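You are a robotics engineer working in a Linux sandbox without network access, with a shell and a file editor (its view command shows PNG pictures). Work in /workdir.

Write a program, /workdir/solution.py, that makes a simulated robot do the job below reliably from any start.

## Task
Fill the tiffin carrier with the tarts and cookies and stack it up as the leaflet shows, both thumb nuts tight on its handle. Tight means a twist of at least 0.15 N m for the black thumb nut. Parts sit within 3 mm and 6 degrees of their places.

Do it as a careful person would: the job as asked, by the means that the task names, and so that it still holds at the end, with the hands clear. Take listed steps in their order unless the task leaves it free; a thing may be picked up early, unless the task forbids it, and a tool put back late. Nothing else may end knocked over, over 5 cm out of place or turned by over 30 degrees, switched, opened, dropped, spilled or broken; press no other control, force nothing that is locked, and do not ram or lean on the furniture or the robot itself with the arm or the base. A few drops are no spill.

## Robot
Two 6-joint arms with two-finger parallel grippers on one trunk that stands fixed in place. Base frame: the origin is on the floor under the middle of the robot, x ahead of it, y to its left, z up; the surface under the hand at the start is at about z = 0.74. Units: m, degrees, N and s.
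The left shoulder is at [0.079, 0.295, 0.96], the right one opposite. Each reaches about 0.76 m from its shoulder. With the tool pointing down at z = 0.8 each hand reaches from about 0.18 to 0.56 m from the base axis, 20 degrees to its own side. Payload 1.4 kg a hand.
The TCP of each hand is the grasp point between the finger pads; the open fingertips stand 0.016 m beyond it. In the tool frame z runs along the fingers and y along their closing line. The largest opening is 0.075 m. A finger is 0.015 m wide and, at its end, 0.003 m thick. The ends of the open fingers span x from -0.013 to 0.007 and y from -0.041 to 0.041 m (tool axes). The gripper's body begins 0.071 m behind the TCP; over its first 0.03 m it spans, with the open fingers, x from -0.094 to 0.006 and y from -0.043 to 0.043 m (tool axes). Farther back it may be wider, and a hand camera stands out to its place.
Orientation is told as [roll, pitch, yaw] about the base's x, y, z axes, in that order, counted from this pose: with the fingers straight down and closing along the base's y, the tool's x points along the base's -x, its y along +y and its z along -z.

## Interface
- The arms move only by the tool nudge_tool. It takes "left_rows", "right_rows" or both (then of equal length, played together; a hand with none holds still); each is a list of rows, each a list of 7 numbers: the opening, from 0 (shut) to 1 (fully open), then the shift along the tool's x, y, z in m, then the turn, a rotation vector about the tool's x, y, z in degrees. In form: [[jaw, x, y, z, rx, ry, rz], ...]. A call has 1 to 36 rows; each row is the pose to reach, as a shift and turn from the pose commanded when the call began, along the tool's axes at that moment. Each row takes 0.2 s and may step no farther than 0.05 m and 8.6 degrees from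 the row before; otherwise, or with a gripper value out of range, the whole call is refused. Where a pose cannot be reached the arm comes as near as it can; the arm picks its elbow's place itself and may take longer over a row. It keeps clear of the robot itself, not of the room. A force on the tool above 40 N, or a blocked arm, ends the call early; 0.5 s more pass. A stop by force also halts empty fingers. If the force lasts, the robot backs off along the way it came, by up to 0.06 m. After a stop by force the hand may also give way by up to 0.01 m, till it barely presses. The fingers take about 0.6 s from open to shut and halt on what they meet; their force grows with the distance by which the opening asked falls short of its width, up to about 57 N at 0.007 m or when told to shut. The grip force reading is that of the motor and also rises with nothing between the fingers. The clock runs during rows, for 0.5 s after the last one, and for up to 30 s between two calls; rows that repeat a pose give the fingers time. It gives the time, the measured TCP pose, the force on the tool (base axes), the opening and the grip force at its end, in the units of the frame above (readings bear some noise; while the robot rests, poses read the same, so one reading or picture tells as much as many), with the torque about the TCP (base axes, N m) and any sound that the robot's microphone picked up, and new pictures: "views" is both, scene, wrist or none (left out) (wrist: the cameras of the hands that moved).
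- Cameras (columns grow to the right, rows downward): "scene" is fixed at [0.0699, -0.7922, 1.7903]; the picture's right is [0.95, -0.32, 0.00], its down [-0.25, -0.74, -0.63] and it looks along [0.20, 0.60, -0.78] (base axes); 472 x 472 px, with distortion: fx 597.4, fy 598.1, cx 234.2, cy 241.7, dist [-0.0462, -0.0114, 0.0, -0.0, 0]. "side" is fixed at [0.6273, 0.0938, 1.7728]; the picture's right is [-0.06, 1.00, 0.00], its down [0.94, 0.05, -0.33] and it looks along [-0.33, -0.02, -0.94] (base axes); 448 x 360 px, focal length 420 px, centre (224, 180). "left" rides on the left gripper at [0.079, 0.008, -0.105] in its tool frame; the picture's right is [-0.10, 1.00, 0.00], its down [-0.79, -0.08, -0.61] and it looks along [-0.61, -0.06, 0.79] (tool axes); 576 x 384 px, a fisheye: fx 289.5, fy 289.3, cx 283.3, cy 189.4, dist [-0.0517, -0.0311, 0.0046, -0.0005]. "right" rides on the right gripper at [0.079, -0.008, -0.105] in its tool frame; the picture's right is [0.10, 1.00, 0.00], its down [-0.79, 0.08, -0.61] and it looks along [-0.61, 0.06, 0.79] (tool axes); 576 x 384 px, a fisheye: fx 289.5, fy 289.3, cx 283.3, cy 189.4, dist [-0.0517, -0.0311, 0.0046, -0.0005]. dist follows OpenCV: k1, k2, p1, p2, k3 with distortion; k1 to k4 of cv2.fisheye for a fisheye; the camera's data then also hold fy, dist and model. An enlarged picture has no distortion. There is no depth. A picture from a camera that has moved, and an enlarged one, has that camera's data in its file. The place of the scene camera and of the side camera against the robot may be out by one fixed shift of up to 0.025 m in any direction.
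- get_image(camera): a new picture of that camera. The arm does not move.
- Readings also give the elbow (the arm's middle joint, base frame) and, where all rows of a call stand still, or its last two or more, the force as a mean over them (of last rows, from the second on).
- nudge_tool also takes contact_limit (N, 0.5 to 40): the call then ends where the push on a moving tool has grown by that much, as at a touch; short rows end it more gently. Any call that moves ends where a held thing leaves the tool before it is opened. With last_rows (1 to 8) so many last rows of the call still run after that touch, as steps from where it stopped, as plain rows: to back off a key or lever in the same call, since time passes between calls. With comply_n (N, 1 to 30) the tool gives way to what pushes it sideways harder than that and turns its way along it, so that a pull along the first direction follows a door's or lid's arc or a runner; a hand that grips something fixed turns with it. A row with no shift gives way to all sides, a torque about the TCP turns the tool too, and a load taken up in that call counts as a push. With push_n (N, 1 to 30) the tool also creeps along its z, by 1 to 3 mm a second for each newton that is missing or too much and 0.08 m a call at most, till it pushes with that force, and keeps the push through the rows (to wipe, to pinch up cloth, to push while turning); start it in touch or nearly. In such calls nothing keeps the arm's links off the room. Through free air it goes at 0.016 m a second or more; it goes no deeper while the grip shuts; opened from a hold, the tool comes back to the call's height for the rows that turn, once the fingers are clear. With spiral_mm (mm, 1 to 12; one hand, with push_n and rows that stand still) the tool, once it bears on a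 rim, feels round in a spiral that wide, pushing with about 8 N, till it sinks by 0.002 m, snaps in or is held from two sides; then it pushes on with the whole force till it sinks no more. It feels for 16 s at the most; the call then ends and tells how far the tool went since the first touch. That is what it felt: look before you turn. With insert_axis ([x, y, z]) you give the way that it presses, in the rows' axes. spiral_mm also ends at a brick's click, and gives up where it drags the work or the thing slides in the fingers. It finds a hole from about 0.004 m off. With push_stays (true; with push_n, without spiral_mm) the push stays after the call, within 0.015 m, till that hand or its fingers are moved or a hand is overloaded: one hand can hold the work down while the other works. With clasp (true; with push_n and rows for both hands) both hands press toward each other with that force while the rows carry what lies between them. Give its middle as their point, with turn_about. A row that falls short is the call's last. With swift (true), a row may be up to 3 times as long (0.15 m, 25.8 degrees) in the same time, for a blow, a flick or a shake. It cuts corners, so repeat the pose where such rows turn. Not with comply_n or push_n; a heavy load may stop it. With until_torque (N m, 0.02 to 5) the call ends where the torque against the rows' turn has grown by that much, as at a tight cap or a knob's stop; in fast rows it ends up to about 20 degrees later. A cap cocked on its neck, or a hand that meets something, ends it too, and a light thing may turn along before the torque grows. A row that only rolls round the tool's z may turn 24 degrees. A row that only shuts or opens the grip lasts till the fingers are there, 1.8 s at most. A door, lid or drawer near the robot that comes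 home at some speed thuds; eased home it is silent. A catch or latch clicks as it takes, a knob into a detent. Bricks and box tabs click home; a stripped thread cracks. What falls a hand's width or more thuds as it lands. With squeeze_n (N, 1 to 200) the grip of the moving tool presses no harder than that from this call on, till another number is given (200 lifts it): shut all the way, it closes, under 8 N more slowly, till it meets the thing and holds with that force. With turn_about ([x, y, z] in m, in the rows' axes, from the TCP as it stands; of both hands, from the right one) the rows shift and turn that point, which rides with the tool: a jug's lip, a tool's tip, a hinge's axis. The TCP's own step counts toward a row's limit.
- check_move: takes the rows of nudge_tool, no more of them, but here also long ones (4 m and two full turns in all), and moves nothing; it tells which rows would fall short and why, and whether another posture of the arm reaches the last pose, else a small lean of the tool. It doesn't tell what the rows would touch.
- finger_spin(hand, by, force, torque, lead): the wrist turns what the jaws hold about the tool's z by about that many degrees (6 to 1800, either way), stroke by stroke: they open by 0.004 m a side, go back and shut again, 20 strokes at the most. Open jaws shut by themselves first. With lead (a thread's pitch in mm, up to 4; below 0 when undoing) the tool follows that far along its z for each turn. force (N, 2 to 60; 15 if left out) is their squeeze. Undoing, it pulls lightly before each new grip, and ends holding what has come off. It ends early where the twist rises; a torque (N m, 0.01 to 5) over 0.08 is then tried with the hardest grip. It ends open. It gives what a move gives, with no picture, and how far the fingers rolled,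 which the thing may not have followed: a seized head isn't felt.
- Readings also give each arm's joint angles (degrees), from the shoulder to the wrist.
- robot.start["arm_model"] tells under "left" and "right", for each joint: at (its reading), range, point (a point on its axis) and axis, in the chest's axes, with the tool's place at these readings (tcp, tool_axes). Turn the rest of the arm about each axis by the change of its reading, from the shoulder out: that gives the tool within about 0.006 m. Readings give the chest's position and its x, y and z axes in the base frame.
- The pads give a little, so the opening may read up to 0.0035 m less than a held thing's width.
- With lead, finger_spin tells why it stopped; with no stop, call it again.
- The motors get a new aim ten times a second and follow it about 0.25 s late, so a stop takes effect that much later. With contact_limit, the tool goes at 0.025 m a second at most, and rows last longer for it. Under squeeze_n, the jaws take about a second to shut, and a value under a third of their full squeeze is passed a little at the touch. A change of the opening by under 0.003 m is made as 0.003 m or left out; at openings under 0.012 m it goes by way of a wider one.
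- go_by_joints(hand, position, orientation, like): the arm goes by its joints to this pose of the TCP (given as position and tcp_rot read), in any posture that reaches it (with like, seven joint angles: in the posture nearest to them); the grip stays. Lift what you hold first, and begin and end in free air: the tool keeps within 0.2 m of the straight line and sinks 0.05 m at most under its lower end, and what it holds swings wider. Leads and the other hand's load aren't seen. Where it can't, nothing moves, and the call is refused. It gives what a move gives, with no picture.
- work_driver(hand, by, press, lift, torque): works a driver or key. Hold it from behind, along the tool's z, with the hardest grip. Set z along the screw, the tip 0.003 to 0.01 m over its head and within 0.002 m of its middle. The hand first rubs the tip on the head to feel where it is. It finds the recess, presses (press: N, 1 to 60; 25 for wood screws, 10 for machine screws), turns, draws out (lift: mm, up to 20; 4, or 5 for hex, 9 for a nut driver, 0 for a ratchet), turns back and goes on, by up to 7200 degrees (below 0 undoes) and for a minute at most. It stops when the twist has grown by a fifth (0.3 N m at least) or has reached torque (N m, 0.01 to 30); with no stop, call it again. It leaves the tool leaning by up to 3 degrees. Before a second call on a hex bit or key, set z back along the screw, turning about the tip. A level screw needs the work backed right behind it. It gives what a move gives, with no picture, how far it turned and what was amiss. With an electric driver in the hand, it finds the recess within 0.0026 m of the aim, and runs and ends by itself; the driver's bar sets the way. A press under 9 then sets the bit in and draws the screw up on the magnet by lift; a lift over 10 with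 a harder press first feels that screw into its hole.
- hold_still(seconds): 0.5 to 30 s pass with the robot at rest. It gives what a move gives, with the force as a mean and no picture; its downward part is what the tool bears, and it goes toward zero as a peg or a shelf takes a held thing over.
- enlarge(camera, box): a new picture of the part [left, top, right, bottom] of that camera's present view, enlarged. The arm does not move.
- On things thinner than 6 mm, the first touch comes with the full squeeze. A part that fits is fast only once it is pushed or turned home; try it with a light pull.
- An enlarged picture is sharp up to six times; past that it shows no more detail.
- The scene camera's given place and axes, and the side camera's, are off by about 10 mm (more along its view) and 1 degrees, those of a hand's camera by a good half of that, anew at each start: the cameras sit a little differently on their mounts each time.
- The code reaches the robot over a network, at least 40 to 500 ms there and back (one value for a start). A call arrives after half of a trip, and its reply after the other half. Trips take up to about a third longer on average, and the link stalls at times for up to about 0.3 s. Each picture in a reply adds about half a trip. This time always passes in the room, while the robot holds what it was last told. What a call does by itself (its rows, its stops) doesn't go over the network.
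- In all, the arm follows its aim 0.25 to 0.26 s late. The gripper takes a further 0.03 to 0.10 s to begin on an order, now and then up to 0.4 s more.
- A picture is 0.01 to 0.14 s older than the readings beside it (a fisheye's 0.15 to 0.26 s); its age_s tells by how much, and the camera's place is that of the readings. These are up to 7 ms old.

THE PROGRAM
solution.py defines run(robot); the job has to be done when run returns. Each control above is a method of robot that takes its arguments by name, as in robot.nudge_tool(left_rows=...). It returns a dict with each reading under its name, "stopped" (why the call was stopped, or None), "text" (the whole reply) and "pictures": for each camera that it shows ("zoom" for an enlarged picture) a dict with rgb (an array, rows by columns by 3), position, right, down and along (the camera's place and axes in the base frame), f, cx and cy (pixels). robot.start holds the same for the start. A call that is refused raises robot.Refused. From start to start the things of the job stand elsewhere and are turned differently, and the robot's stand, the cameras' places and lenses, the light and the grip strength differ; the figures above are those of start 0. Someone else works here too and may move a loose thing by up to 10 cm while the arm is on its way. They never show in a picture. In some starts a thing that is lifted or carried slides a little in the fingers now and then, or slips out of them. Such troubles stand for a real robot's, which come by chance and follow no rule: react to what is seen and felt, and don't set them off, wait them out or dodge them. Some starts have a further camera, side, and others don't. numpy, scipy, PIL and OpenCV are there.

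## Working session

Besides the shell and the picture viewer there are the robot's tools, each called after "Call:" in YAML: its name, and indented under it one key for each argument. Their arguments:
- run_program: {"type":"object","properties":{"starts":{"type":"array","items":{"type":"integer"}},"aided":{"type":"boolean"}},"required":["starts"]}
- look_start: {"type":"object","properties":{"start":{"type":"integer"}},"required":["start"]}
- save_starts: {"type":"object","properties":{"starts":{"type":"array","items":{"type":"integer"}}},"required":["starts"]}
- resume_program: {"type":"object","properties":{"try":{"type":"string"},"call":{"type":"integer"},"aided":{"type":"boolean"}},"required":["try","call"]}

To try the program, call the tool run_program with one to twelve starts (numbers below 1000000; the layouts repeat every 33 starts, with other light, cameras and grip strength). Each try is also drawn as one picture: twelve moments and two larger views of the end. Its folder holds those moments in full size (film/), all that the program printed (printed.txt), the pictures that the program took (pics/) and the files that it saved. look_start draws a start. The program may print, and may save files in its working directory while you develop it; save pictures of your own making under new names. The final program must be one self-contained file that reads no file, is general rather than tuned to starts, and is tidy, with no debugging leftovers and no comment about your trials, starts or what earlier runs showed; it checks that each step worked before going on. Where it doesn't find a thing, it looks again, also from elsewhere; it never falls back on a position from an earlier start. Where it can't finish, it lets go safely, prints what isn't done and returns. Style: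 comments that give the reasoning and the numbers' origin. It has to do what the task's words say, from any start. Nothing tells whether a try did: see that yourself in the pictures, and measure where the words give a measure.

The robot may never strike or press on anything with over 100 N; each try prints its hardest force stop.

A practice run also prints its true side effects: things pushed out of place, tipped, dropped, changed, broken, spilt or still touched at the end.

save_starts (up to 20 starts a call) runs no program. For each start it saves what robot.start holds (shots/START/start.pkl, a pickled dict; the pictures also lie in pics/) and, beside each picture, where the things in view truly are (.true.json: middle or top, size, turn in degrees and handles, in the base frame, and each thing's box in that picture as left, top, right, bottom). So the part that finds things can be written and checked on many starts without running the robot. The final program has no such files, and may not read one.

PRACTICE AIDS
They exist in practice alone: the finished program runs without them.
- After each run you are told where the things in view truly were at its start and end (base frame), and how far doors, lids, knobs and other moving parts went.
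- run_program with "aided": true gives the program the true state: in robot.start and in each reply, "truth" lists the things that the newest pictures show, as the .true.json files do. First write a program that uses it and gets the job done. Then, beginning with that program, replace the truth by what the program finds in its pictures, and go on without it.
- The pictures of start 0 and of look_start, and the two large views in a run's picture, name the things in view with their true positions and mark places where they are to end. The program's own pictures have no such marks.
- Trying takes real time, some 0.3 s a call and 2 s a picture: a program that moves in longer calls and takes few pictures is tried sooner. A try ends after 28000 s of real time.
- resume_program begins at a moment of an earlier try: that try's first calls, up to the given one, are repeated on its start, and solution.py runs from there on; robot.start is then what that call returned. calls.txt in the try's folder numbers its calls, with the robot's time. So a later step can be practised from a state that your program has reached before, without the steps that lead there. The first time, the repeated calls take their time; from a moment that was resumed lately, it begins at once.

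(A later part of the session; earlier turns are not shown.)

```bash
cd /workdir
grep -E "BODY|RES|CAM|clear|stopped" runs/036_start1/log.txt | cut -c1-210; tail -12 runs/037_start18/printed.txt
```

```text
BODY 0 0 0.1706 my clearance -0.0004 margin 36.0 : the arm would meet the robot's body; short by 0.004 m and 0.0 degrees; no clear posture 
BODY 0 -10 0.1628 my clearance -0.0087 margin 41.2 : the arm would meet the robot's body; short by 0.006 m and 0.0 degrees; no clear posture 
BODY 0 -20 0.1550 my clearance -0.0116 margin 46.8 : the arm would meet the robot's body; short by 0.009 m and 1.0 degrees; no clear posture 
BODY 0 -30 0.1472 my clearance -0.0130 margin 46.7 : the arm would meet the robot's body; short by 0.019 m and 3.0 degrees; no clear posture 
BODY -30 -20 0.1722 my clearance -0.0093 margin 43.2 : the arm would meet the robot's body; short by 0.004 m and 1.0 degrees; no clear posture 
BODY 30 -20 0.1722 my clearance -0.0074 margin 36.8 : the arm would meet the robot's body; short by 0.005 m and 1.0 degrees; no clear posture 
BODY -60 -20 0.1909 my clearance -0.0051 margin 38.8 : the arm would meet the robot's body; short by 0.005 m and 2.0 degrees; no clear posture 
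BODY -90 0 0.2050 my clearance -0.0070 margin 43.9 : the arm would meet the robot's body; short by 0.008 m and 5.0 degrees; no clear posture 
BODY -150 20 0.2300 my clearance -0.0101 margin 13.4 : the arm would meet the robot's body; short by 0.018 m and 19.0 degrees; no clear posture
BODY -180 20 0.2300 my clearance -0.0050 margin -16.5 : joint 6 at its end (1 is at the shoulder); short by 0.079 m and 102.0 degrees; no clear 
BODY -180 35 0.2300 my clearance 0.0200 margin -26.6 : joint 6 at its end (1 is at the shoulder); short by 0.079 m and 101.0 degrees; no clear 
BODY -135 35 0.2175 my clearance 0.0011 margin 19.2 : the arm would meet the robot's body; short by 0.004 m and 4.0 degrees; no clear posture 
  [109 nudge_tool] stopped in row 3 (right hand): the held thing left the tool; the commanded pose is now the measured one
RES 26.3 200 0 chocolate 26.3/1.8! up 26.3/1.7 seen False press 26.3/2.5 41.4/0.0
RES 26.3 200 0 chocolate 26.6/1.8 up 26.6/1.4 seen False press 26.6/1.8 41.8/0.0
  [127 nudge_tool] stopped in row 2 (right hand): the held thing left the tool; the commanded pose is now the measured one
RES 26.3 200 0 chocolate 25.9/2.2! up 25.9/2.3 seen False press 25.9/2.6 41.8/0.0
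  [136 nudge_tool] stopped in row 3 (right hand): the held thing left the tool; the commanded pose is now the measured one
RES 26.3 200 0 chocolate 26.3/1.8! up 26.3/2.2 seen False press 26.3/1.8 41.0/0.0
RES 26.3 200 0 chocolate 26.6/1.0 up 26.6/1.9 seen False press 26.6/1.5 41.4/0.1
  [156 nudge_tool] stopped in row 3 (right hand): the held thing left the tool; the commanded pose is now the measured one
RES 26.3 3 0 pineapple 25.2/2.6! up 25.2/2.7 seen False press 25.2/3.6 41.0/0.2
  [165 nudge_tool] stopped in row 3 (right hand): the held thing left the tool; the commanded pose is now the measured one
RES 26.3 3 0 pineapple 24.8/6.9! up 26.6/0.1 seen False press 26.6/0.1 41.8/0.1
RES 26.3 3 0 pineapple 25.9/0.2 up 25.9/0.3 seen False press 25.6/0.5 41.8/0.0
RES 26.3 3 0 pineapple 26.6/0.1 up 26.6/0.1 seen False press 26.6/0.0 41.8/0.1
RES 26.3 3 0 pineapple 27.0/0.2 up 27.0/0.1 seen False press 27.0/0.1 41.0/0.1
  [204 nudge_tool] stopped in row 3 (right hand): the held thing left the tool; the commanded pose is now the measured one
RES 26.3 200 1 cashew 26.3/1.5! up 26.3/1.8 seen True press 26.3/2.9 41.4/0.1
RES 26.3 200 1 cashew 26.6/2.0 up 26.6/2.0 seen True press 26.6/1.5 41.8/0.1
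  [224 nudge_tool] stopped in row 2 (right hand): the held thing left the tool; the commanded pose is now the measured one
RES 26.3 200 1 cashew 25.6/3.1! up 25.6/2.6 seen True press 25.6/2.8 41.8/0.1
  [234 nudge_tool] stopped in row 2 (right hand): the held thing left the tool; the commanded pose is now the measured one
RES 26.3 200 1 cashew 25.9/2.1! up 25.9/2.2 seen True press 25.9/2.4 41.8/0.1
  [244 nudge_tool] stopped in row 3 (right hand): the held thing left the tool; the commanded pose is now the measured one
RES 26.3 200 1 cashew 25.9/1.8! up 25.9/2.6 seen True press 25.9/2.0 41.8/0.1
RES 25.8 200 1 pineapple 26.3/1.8 up 26.3/2.5 seen False press 26.3/1.8 41.0/0.0
  [266 nudge_tool] stopped in row 2 (right hand): the held thing left the tool; the commanded pose is now the measured one
RES 25.8 200 1 pineapple 25.6/3.0! up 25.6/3.1 seen False press 25.6/3.5 41.4/0.0
  [276 nudge_tool] stopped in row 3 (right hand): the held thing left the tool; the commanded pose is now the measured one
RES 25.8 200 1 pineapple 25.9/2.7! up 25.9/1.9 seen False press 25.9/2.8 41.8/0.1
RES 25.8 200 1 pineapple 26.3/2.4 up 26.3/1.7 seen False press 26.3/2.5 41.0/0.0
  [296 nudge_tool] stopped in row 2 (right hand): the held thing left the tool; the commanded pose is now the measured one
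RES 25.8 200 1 pineapple 25.2/3.1! up 25.2/3.4 seen False press 25.2/2.8 41.0/0.1
clear -0.009162294954061508 -0.007253888789249374 60.63589127683717
CAM 56 36 off 1.0 0.0 2.7 0.1 -0.2 -0.0 F [-1.0, -0.1, 0.1] table seems True 1.9 lowest corner 34.3
CAM 56 33 off 0.5 -0.0 0.7 0.1 -0.4 0.0 F [0.5, 0.6, 0.3] table seems True 2.0 lowest corner 28.5
CAM 56 30 off -0.1 -0.8 -0.8 -0.0 0.2 -0.1 F [-1.2, -0.7, 0.1] table seems True 1.8 lowest corner 26.0
CAM 56 27 off -0.3 0.7 -0.4 0.1 0.0 -0.0 F [0.9, 0.3, -0.3] table seems True 2.2 lowest corner 22.4
CAM 56 24 off 0.1 -0.7 0.3 0.1 -0.1 -0.1 F [-0.5, -1.0, 0.5] table seems True 2.0 lowest corner 20.0
CAM 56 21 off 0.8 0.6 0.5 -0.0 0.0 0.3 F [-0.1, 0.3, 0.2] table seems True 2.1 lowest corner 17.4
CAM 56 18 off -0.2 -0.7 0.8 -0.1 -0.2 -0.3 F [1.0, -0.3, 0.3] table seems True 2.3 lowest corner 13.9
CAM 56 15 off 1.3 0.6 2.9 0.1 -0.4 0.1 F [0.8, 0.1, 0.7] table seems True 2.2 lowest corner 12.5
CAM 56 12 off 2.6 -0.1 2.9 0.1 -0.7 -0.1 F [0.3, -0.5, 0.7] table seems True 1.6 lowest corner 9.4
CAM 56 9 off -3.1 0.2 -5.0 -0.3 1.1 -0.0 F [0.4, 0.8, 0.1] table seems True 2.6 lowest corner 2.4
CAM 56 6 off -0.5 -0.1 -0.1 -0.1 0.0 0.2 F [-1.2, -0.3, 0.5] table seems True 2.5 lowest corner 1.3
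CAM 56 3 off 0.2 -0.2 2.8 -0.1 -0.1 0.0 F [-1.1, -1.2, 1.8] table seems True 2.3 lowest corner 1.2
CAM 56 0 off 1.2 0.2 5.4 0.0 0.0 0.1 F [-0.9, 0.0, 4.0] table seems True 2.0 lowest corner 1.3
CAM 56 -3 off 1.7 -0.2 7.5 -0.1 0.1 -0.1 F [-2.1, -1.5, 9.3] table seems True 1.1 lowest corner 1.6
clear -0.011789691910147667 -0.024587264560149924 48.75352500895768
CAM 62 36 off -0.3 0.2 0.8 -0.0 -0.1 -0.1 F [0.2, 0.0, -1.1] table seems True 2.4 lowest corner 14.7
CAM 62 33 off 0.1 -0.4 1.7 0.2 -0.0 -0.0 F [0.1, 0.6, 0.2] table seems True 2.4 lowest corner 12.6
CAM 62 30 off -0.4 0.9 -0.5 -0.1 -0.0 0.2 F [-0.3, 0.8, -0.3] table seems True 2.3 lowest corner 7.9
CAM 62 27 off 0.5 -0.1 1.2 0.0 -0.2 -0.2 F [-0.2, -0.5, 0.1] table seems True 2.3 lowest corner 5.9
CAM 62 24 off 0.5 -0.5 -0.2 -0.0 0.0 0.1 F [-2.1, -0.9, 0.7] table seems True 2.5 lowest corner 1.9
CAM 62 21 off 0.5 -0.2 3.0 -0.1 -0.2 -0.2 F [0.7, 0.1, 0.7] table seems True 2.6 lowest corner 1.4
CAM 62 18 off 1.4 0.0 5.6 0.1 -0.2 0.1 F [-2.4, -0.3, 4.6] table seems True 1.8 lowest corner 2.0
CAM 62 15 off 3.0 1.2 9.3 0.2 -0.6 0.2 F [-3.2, -0.7, 7.1] table seems True 1.3 lowest corner 1.8
CAM 62 12 off 8.6 2.7 16.7 0.7 -2.6 -0.0 F [-4.8, -1.6, 11.5] table seems True 0.1 lowest corner 1.9
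```

```bash
cd /workdir && ls && wc -l src/* && cat build.sh
```

```text
build.sh
dev
pics
runs
shots
solution.py
src
start0
   116 src/a_geom.py
   213 src/b_shapes.py
   243 src/c_view.py
   199 src/d_arm.py
    77 src/e_grasp.py
   421 src/f_find.py
   149 src/g_room.py
    92 src/h_plan.py
   190 src/i_hand.py
   147 src/j_job.py
   182 src/k_nuts.py
    96 src/l_run.py
  2125 total
#!/bin/bash
# build.sh [dev files...]: solution.py = src/*.py + the given development files
cd /workdir; cat src/*.py "$@" > solution.py; python -c "import ast;ast.parse(open('/workdir/solution.py').read())"
```

```bash
cd /workdir && cat src/a_geom.py src/b_shapes.py
```

```text
import math
from functools import partial

import cv2
import numpy as np
from scipy.spatial import ConvexHull
from scipy.spatial.transform import Rotation

# ---------------------------------------------------------------------------------------------
# Poses. A pose is a 4 x 4 matrix; lengths are in metres and angles in degrees.
# ---------------------------------------------------------------------------------------------
MM = 1e-3
UP = np.array([0.0, 0.0, 1.0])
TABLE = 0.74  # height of the table, as the task gives it
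TOOL_DOWN = np.diag([-1.0, 1.0, -1.0, 1.0])  # the tool at roll = pitch = yaw = 0


class Failed(Exception):
    """A step could not be done."""


class Lost(Failed):
    """A part is not where it was believed to be."""


def turn(x=0.0, y=0.0, z=0.0):
    """The pose that turns by this rotation vector."""
    T = np.eye(4)
    T[:3, :3] = cv2.Rodrigues(np.radians([x, y, z]))[0]
    return T


def shift(x=0.0, y=0.0, z=0.0):
    T = np.eye(4)
    T[:3, 3] = x, y, z
    return T


def inv(T):
    return np.linalg.inv(T)


def apply(T, points):
    return np.asarray(points) @ T[:3, :3].T + T[:3, 3]


def pos(T):
    return T[:3, 3].copy()


def norm(v):
    return np.linalg.norm(v, axis=-1)


def dot(a, b):
    return (a * b).sum(-1)


def unit(v):
    return v / (np.linalg.norm(v, axis=-1, keepdims=True) + 1e-12)


def wrap(angle, period=360.0):
    return (angle + period / 2) % period - period / 2


def heading(v):
    return math.degrees(math.atan2(v[1], v[0]))


def lean(T):
    """How far a pose's z axis is from straight up."""
    return math.degrees(math.acos(np.clip(T[2, 2], -1, 1)))


def nudged(T, d):
    """T shifted by d[:3] and turned about its own origin by d[3:], both along the outer axes."""
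    out = turn(*d[3:]) @ T
    out[:3, 3] = T[:3, 3] + d[:3]
    return out


def gap(T0, T1):
    """The six numbers d for which nudged(T0, d) is T1."""
    rotation = Rotation.from_matrix(T1[:3, :3] @ T0[:3, :3].T)
    return np.r_[pos(T1) - pos(T0), rotation.as_rotvec(degrees=True)]


def raised(T, height):
    return shift(z=height) @ T


def flat(point, yaw=0.0):
    return shift(*point) @ turn(z=yaw)


def levelled(T):
    """T set upright, with its place and its yaw kept."""
    return flat(pos(T), heading(T[:3, 0]))


def tool(point, yaw, tilt=0.0, roll=0.0):
    """A tool pose; tilt swings the fingers from straight down toward the direction yaw."""
    return flat(point, yaw) @ turn(y=-tilt) @ turn(x=roll) @ TOOL_DOWN


def grid(*axes):
    return np.stack(np.meshgrid(*axes, indexing="ij"), -1).reshape(-1, len(axes))


def span(half, step):
    """Evenly spaced values from -half to half, zero among them."""
    n = int(round(half / step))
    return np.arange(-n, n + 1) * step


# ---------------------------------------------------------------------------------------------
# Shapes. All sizes were measured in enlarged pictures of the parts and are written in mm.
# A part's origin is the middle of its underside; its x axis runs through its two eyes.
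# ---------------------------------------------------------------------------------------------
class Round:
    """A turned solid with the outline [(radius, z), ...]; bore makes it a tube."""

    def __init__(self, outline, bore=0.0, marks=(), rims=True):
        self.r, self.z = np.array(outline, float).T * MM
        self.bore = bore * MM
        self.circles = list(marks) + (list(outline) if rims else [])
        if bore:
            self.circles.append((bore, outline[-1][1]))

    def edges(self, eye):
        found = []
        for r, z in self.circles:
            a = np.linspace(0, 2 * np.pi, max(16, int(r * 4)), endpoint=False)
            c, s = np.cos(a), np.sin(a)
            found.append((np.c_[r * c, r * s, z + 0 * a] * MM, np.c_[-s, c, 0 * a]))
        for r0, r1, z0, z1 in zip(self.r, self.r[1:], self.z, self.z[1:]):
            # A cone's outline is the pair of lines whose tangent planes hold the eye.
            cosine = (r0 + (r1 - r0) * (eye[2] - z0) / (z1 - z0)) / math.hypot(*eye[:2])
            if abs(cosine) < 1 and z1 - z0 > 2 * MM:
                for a in math.atan2(eye[1], eye[0]) + np.array([-1, 1]) * math.acos(cosine):
                    c, s = math.cos(a), math.sin(a)
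                    found.append(line([r0 * c, r0 * s, z0], [r1 * c, r1 * s, z1]))
        return found

    def holds(self, points, skin):
        r, z = np.hypot(points[..., 0], points[..., 1]), points[..., 2]
        inside = (z > self.z[0] + skin) & (z < self.z[-1] - skin) & (r < np.interp(z, self.z, self.r) - skin)
        return inside & (r > self.bore + skin) if self.bore else inside

    def balls(self):
        """Rows of x, y, z, radius: small balls that fill the solid's surface."""
        ball = min(1.5 * MM if self.bore else 3 * MM, self.r.min(), (self.z[-1] - self.z[0]) / 2)
        rows = []
        for z in np.linspace(self.z[0] + ball, self.z[-1] - ball, 2 + int((self.z[-1] - self.z[0]) / (5 * MM))):
            r = np.interp(z, self.z, self.r) - ball
            lid = not self.bore and z > self.z[-1] - ball * 1.01
            for radius in np.arange(r, -1e-9, -7 * MM) if lid else [r]:
                a = np.linspace(0, 2 * np.pi, 1 + int(radius * 1.4 / MM), endpoint=False)
                rows.append(np.c_[radius * np.cos(a), radius * np.sin(a), z + 0 * a])
        centres = np.concatenate(rows)
        return np.c_[centres, np.full(len(centres), ball)]


class Block:
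    def __init__(self, x, y, z, drawn=(0, 1, 2)):
        self.low, self.high = np.sort(np.array([x, y, z], float) * MM).T
        self.drawn = drawn  # the axes along which its edges show

    def edges(self, eye):
        found = []
        for axis in self.drawn:
            for corner in grid(*[[self.low[k]] if k == axis else [self.low[k], self.high[k]] for k in range(3)]):
                found.append(line(corner, np.where(np.arange(3) == axis, self.high, corner)))
        return found

    def holds(self, points, skin):
        return ((points > self.low + skin) & (points < self.high - skin)).all(-1)

    def balls(self):
        ball = min(3 * MM, (self.high - self.low).min() / 2)
        centres = grid(*[np.linspace(a + ball, b - ball, 1 + math.ceil((b - a - 2 * ball) / (5 * MM) - 1e-6))
                         for a, b in zip(self.low, self.high)])
        return np.c_[centres, np.full(len(centres), ball)]


class Placed:
    """A solid set at the pose T."""

    def __init__(self, solid, T):
        self.solid, self.T, self.back = solid, T, inv(T)

    def edges(self, eye):
        return [(apply(self.T, X), along @ self.T[:3, :3].T) for X, along in self.solid.edges(apply(self.back, eye))]

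    def holds(self, points, skin):
        return self.solid.holds(apply(self.back, points), skin)

    def balls(self):
        return moved_balls(self.T, self.solid.balls())


def moved_balls(T, balls):
    return np.c_[apply(T, balls[:, :3]), balls[:, 3]]


def line(a, b):
    """Points about 1.5 mm apart between a and b, and the direction at each."""
    a, b = np.array(a, float), np.array(b, float)
    n = max(1, round(norm(b - a) / (1.5 * MM)))
    return a + ((np.arange(n) + 0.5) / n)[:, None] * (b - a), np.tile(unit(b - a), (n, 1))


class Shape:
    def __init__(self, *solids):
        self.solids = solids
        balls = [s.balls() for s in solids]
        self.bounds = [((b[:, 2] - b[:, 3]).min(), (b[:, 2] + b[:, 3]).max()) for b in balls]
        self.balls = np.concatenate(balls)
        self.low = (self.balls[:, :3] - self.balls[:, 3:]).min(0)
        self.high = (self.balls[:, :3] + self.balls[:, 3:]).max(0)
        self.middle = (self.low + self.high) / 2
        self.radius = (norm(self.balls[:, :3] - self.middle) + self.balls[:, 3]).max()

    def edges(self, eye):
        found = [e for s in self.solids for e in s.edges(eye)]
        return np.concatenate([e[0] for e in found]), np.concatenate([e[1] for e in found])

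    def hides(self, points, eye):
        """Which of the points the shape hides from the eye (all in the shape's frame)."""
        way = unit(eye - points)
        with np.errstate(divide="ignore", invalid="ignore"):
            t = (np.stack([self.low, self.high])[:, None] - points) / way
        first, last = np.maximum(t.min(0).max(1), 0.0), t.max(0).min(1)
        hidden = np.zeros(len(points), bool)
        near = np.flatnonzero(last > first)
        if len(near):
            # Short steps where the ray sets out, so that an edge is hidden by its own solid.
            steps = np.r_[0.7, 1.4, np.arange(2.5, (last - first)[near].max() / MM + 1, 1.6)] * MM
            P = points[near, None] + (first[near, None] + steps)[..., None] * way[near, None]
            for solid, (low, high) in zip(self.solids, self.bounds):
                ray, step = np.nonzero((P[..., 2] > low) & (P[..., 2] < high) & ~hidden[near, None])
                hidden[near[ray[solid.holds(P[ray, step], 0.12 * MM)]]] = True
        return hidden


ROD_X, ROD_TOP = 66 * MM, 126 * MM
BASE_HEIGHT, TIER_HEIGHT, TIER_FLOOR = 8 * MM, 30 * MM, 4 * MM
BOARD_HEIGHT = 8 * MM
SIDES = (-1, 1)


def at_rods(solid):
    return [Placed(solid, shift(ROD_X * s)) for s in SIDES]


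def eyes(z0, z1):
    return at_rods(Round([(9, z0), (9, z1)], bore=3.6))


SHAPES = {
    "base": Shape(Round([(56, 0), (56, 8)]),
                  *[Block((55 * s, 75 * s), (-10, 10), (0, 7), drawn=(0, 1)) for s in SIDES],
                  *at_rods(Round([(3, 7), (3, 124.6), (2, 126)], marks=[(3, 111.5)]))),
    "tier": Shape(Round([(56, 0), (56, 29.8)], bore=53, marks=[(56, 27), (53, 4)]),
                  Round([(54, 0), (54, 4)], rims=False),
                  Block((-53, 53), (-1.5, 1.5), (3, 13), drawn=(0,)),
                  Block((-1.5, 1.5), (-53, 53), (3, 13), drawn=(1,)), *eyes(21, 28.5)),
    "lid": Shape(Round([(56, 0), (56, 4)]), Round([(4, 3), (4, 15)], rims=False),
                 Round([(9.8, 14.4), (9.8, 24.5), (7, 28)]), *eyes(0, 7.5)),
    "handle": Shape(*[Block((26.5 * s, 58 * s), (-6.8, 6.8), (0, 3), drawn=(0,)) for s in SIDES],
                    *[Block((26.5 * s, 28.8 * s), (-6.8, 6.8), (0, 55.5), drawn=(1, 2)) for s in SIDES],
                    Placed(Round([(7.5, -26), (9, -10), (9, 10), (7.5, 26)], rims=False), shift(z=49.5 * MM) @ turn(y=90)),
                    *eyes(0, 5.5)),
    "nut": Shape(Round([(8, 0), (8, 6.5)]), Round([(11.85, 6), (11.85, 17)], bore=3.2)),
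    "pastry": Shape(Round([(13, 0), (14.9, 13.6), (13.1, 18.1), (8.4, 20.1)])),
}

# The outline of one finger as its camera sees it: x, distance from the pad's face, z (tool axes).
FINGER_CORNERS = np.array([[5.7, 0, 13.5], [-4.7, 0, 13.2], [-17.8, 0.1, -1.3], [-48, 2.2, -34.5],
                           [5.8, 2.7, 14.3], [5.8, 7.7, -12.9], [5.8, 18.9, -39.7]]) * MM
FINGER_EDGES = ((0, 1), (1, 2), (2, 3), (4, 5), (5, 6), (0, 4))
# The finger in slices: z, its front and its thickness there. Its back is at x = 6 throughout.
FINGER_SLICES = ((16.3, -6, 2.8), (-10.4, -30, 7.7), (-35, -53, 18.2), (-50, -94, 22), (-72, -95, 28))
TIP = np.array([0.0, 0.0, 16 * MM])  # the middle between the fingertips
CAMERA = np.array([0.079, 0.0, -0.105])
OPEN = 0.075
FAR = 0.02  # more room than this is as good as any


class Gripper:
    """The hand at one opening, as convex pieces in the tool frame."""
    known = {}

    @classmethod
    def at(cls, opening):
        key = round(opening / MM)
        if key not in cls.known:
            cls.known[key] = cls(key)
        return cls.known[key]

    def __init__(self, opening_mm):
        half = opening_mm / 2
        pieces = [[(x, s * (half + y), z) for z, front, thick in pair for x in (front, 6) for y in (0, thick)]
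                  for s in SIDES for pair in zip(FINGER_SLICES, FINGER_SLICES[1:])]
        pieces.append(grid((-95, 6), (-47, 47), (-105, -68)))  # the racks that drive the fingers
        ring = np.radians(np.arange(0, 360, 45))
        pieces.append([(-44 + 33 * math.cos(a), 33 * math.sin(a), z) for a in ring for z in (-100, -230)])  # motors
        self.seen = [np.array(p, float) * MM for p in pieces[:-1]]
        pieces.append(grid((-20, 80), (-14, 14), (-127, -112)))  # the camera's stick
        pieces.append([(87 + x, y, -119 + z) for x, z in ((19, 0), (0, 19), (-19, 0), (0, -19)) for y in (-22, 22)])
        self.corners = np.concatenate([np.array(p, float) * MM for p in pieces])
        faces = [np.unique(ConvexHull(np.array(p, float) * MM).equations.round(6), axis=0) for p in pieces]
        self.faces = np.concatenate(faces).astype(np.float32)
        self.middle, self.half = (self.corners.max(0) + self.corners.min(0)) / 2, np.ptp(self.corners, axis=0) / 2
        self.first_face = np.cumsum([0] + [len(f) for f in faces[:-1]])

    def clearance(self, T, balls):
        """The least distance, up to FAR, of the hand at pose T from the balls; it errs on the small side."""
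        P = (balls[:, :3] - T[:3, 3]) @ T[:3, :3]
        near = (abs(P - self.middle) < self.half + FAR + balls[:, 3:]).all(1)
        outside = P[near].astype(np.float32) @ self.faces[:, :3].T + self.faces[:, 3]
        return (np.maximum.reduceat(outside, self.first_face, axis=1).min(1) - balls[near, 3]).min(initial=FAR)

    def lowest(self, T):
        """How low the hand may come at T, allowing for its tilt being off by 1.7 degrees."""
        return (T[..., 2, :3] @ self.corners.T - 0.03 * norm(self.corners - TIP)).min(-1) + T[..., 2, 3]
```

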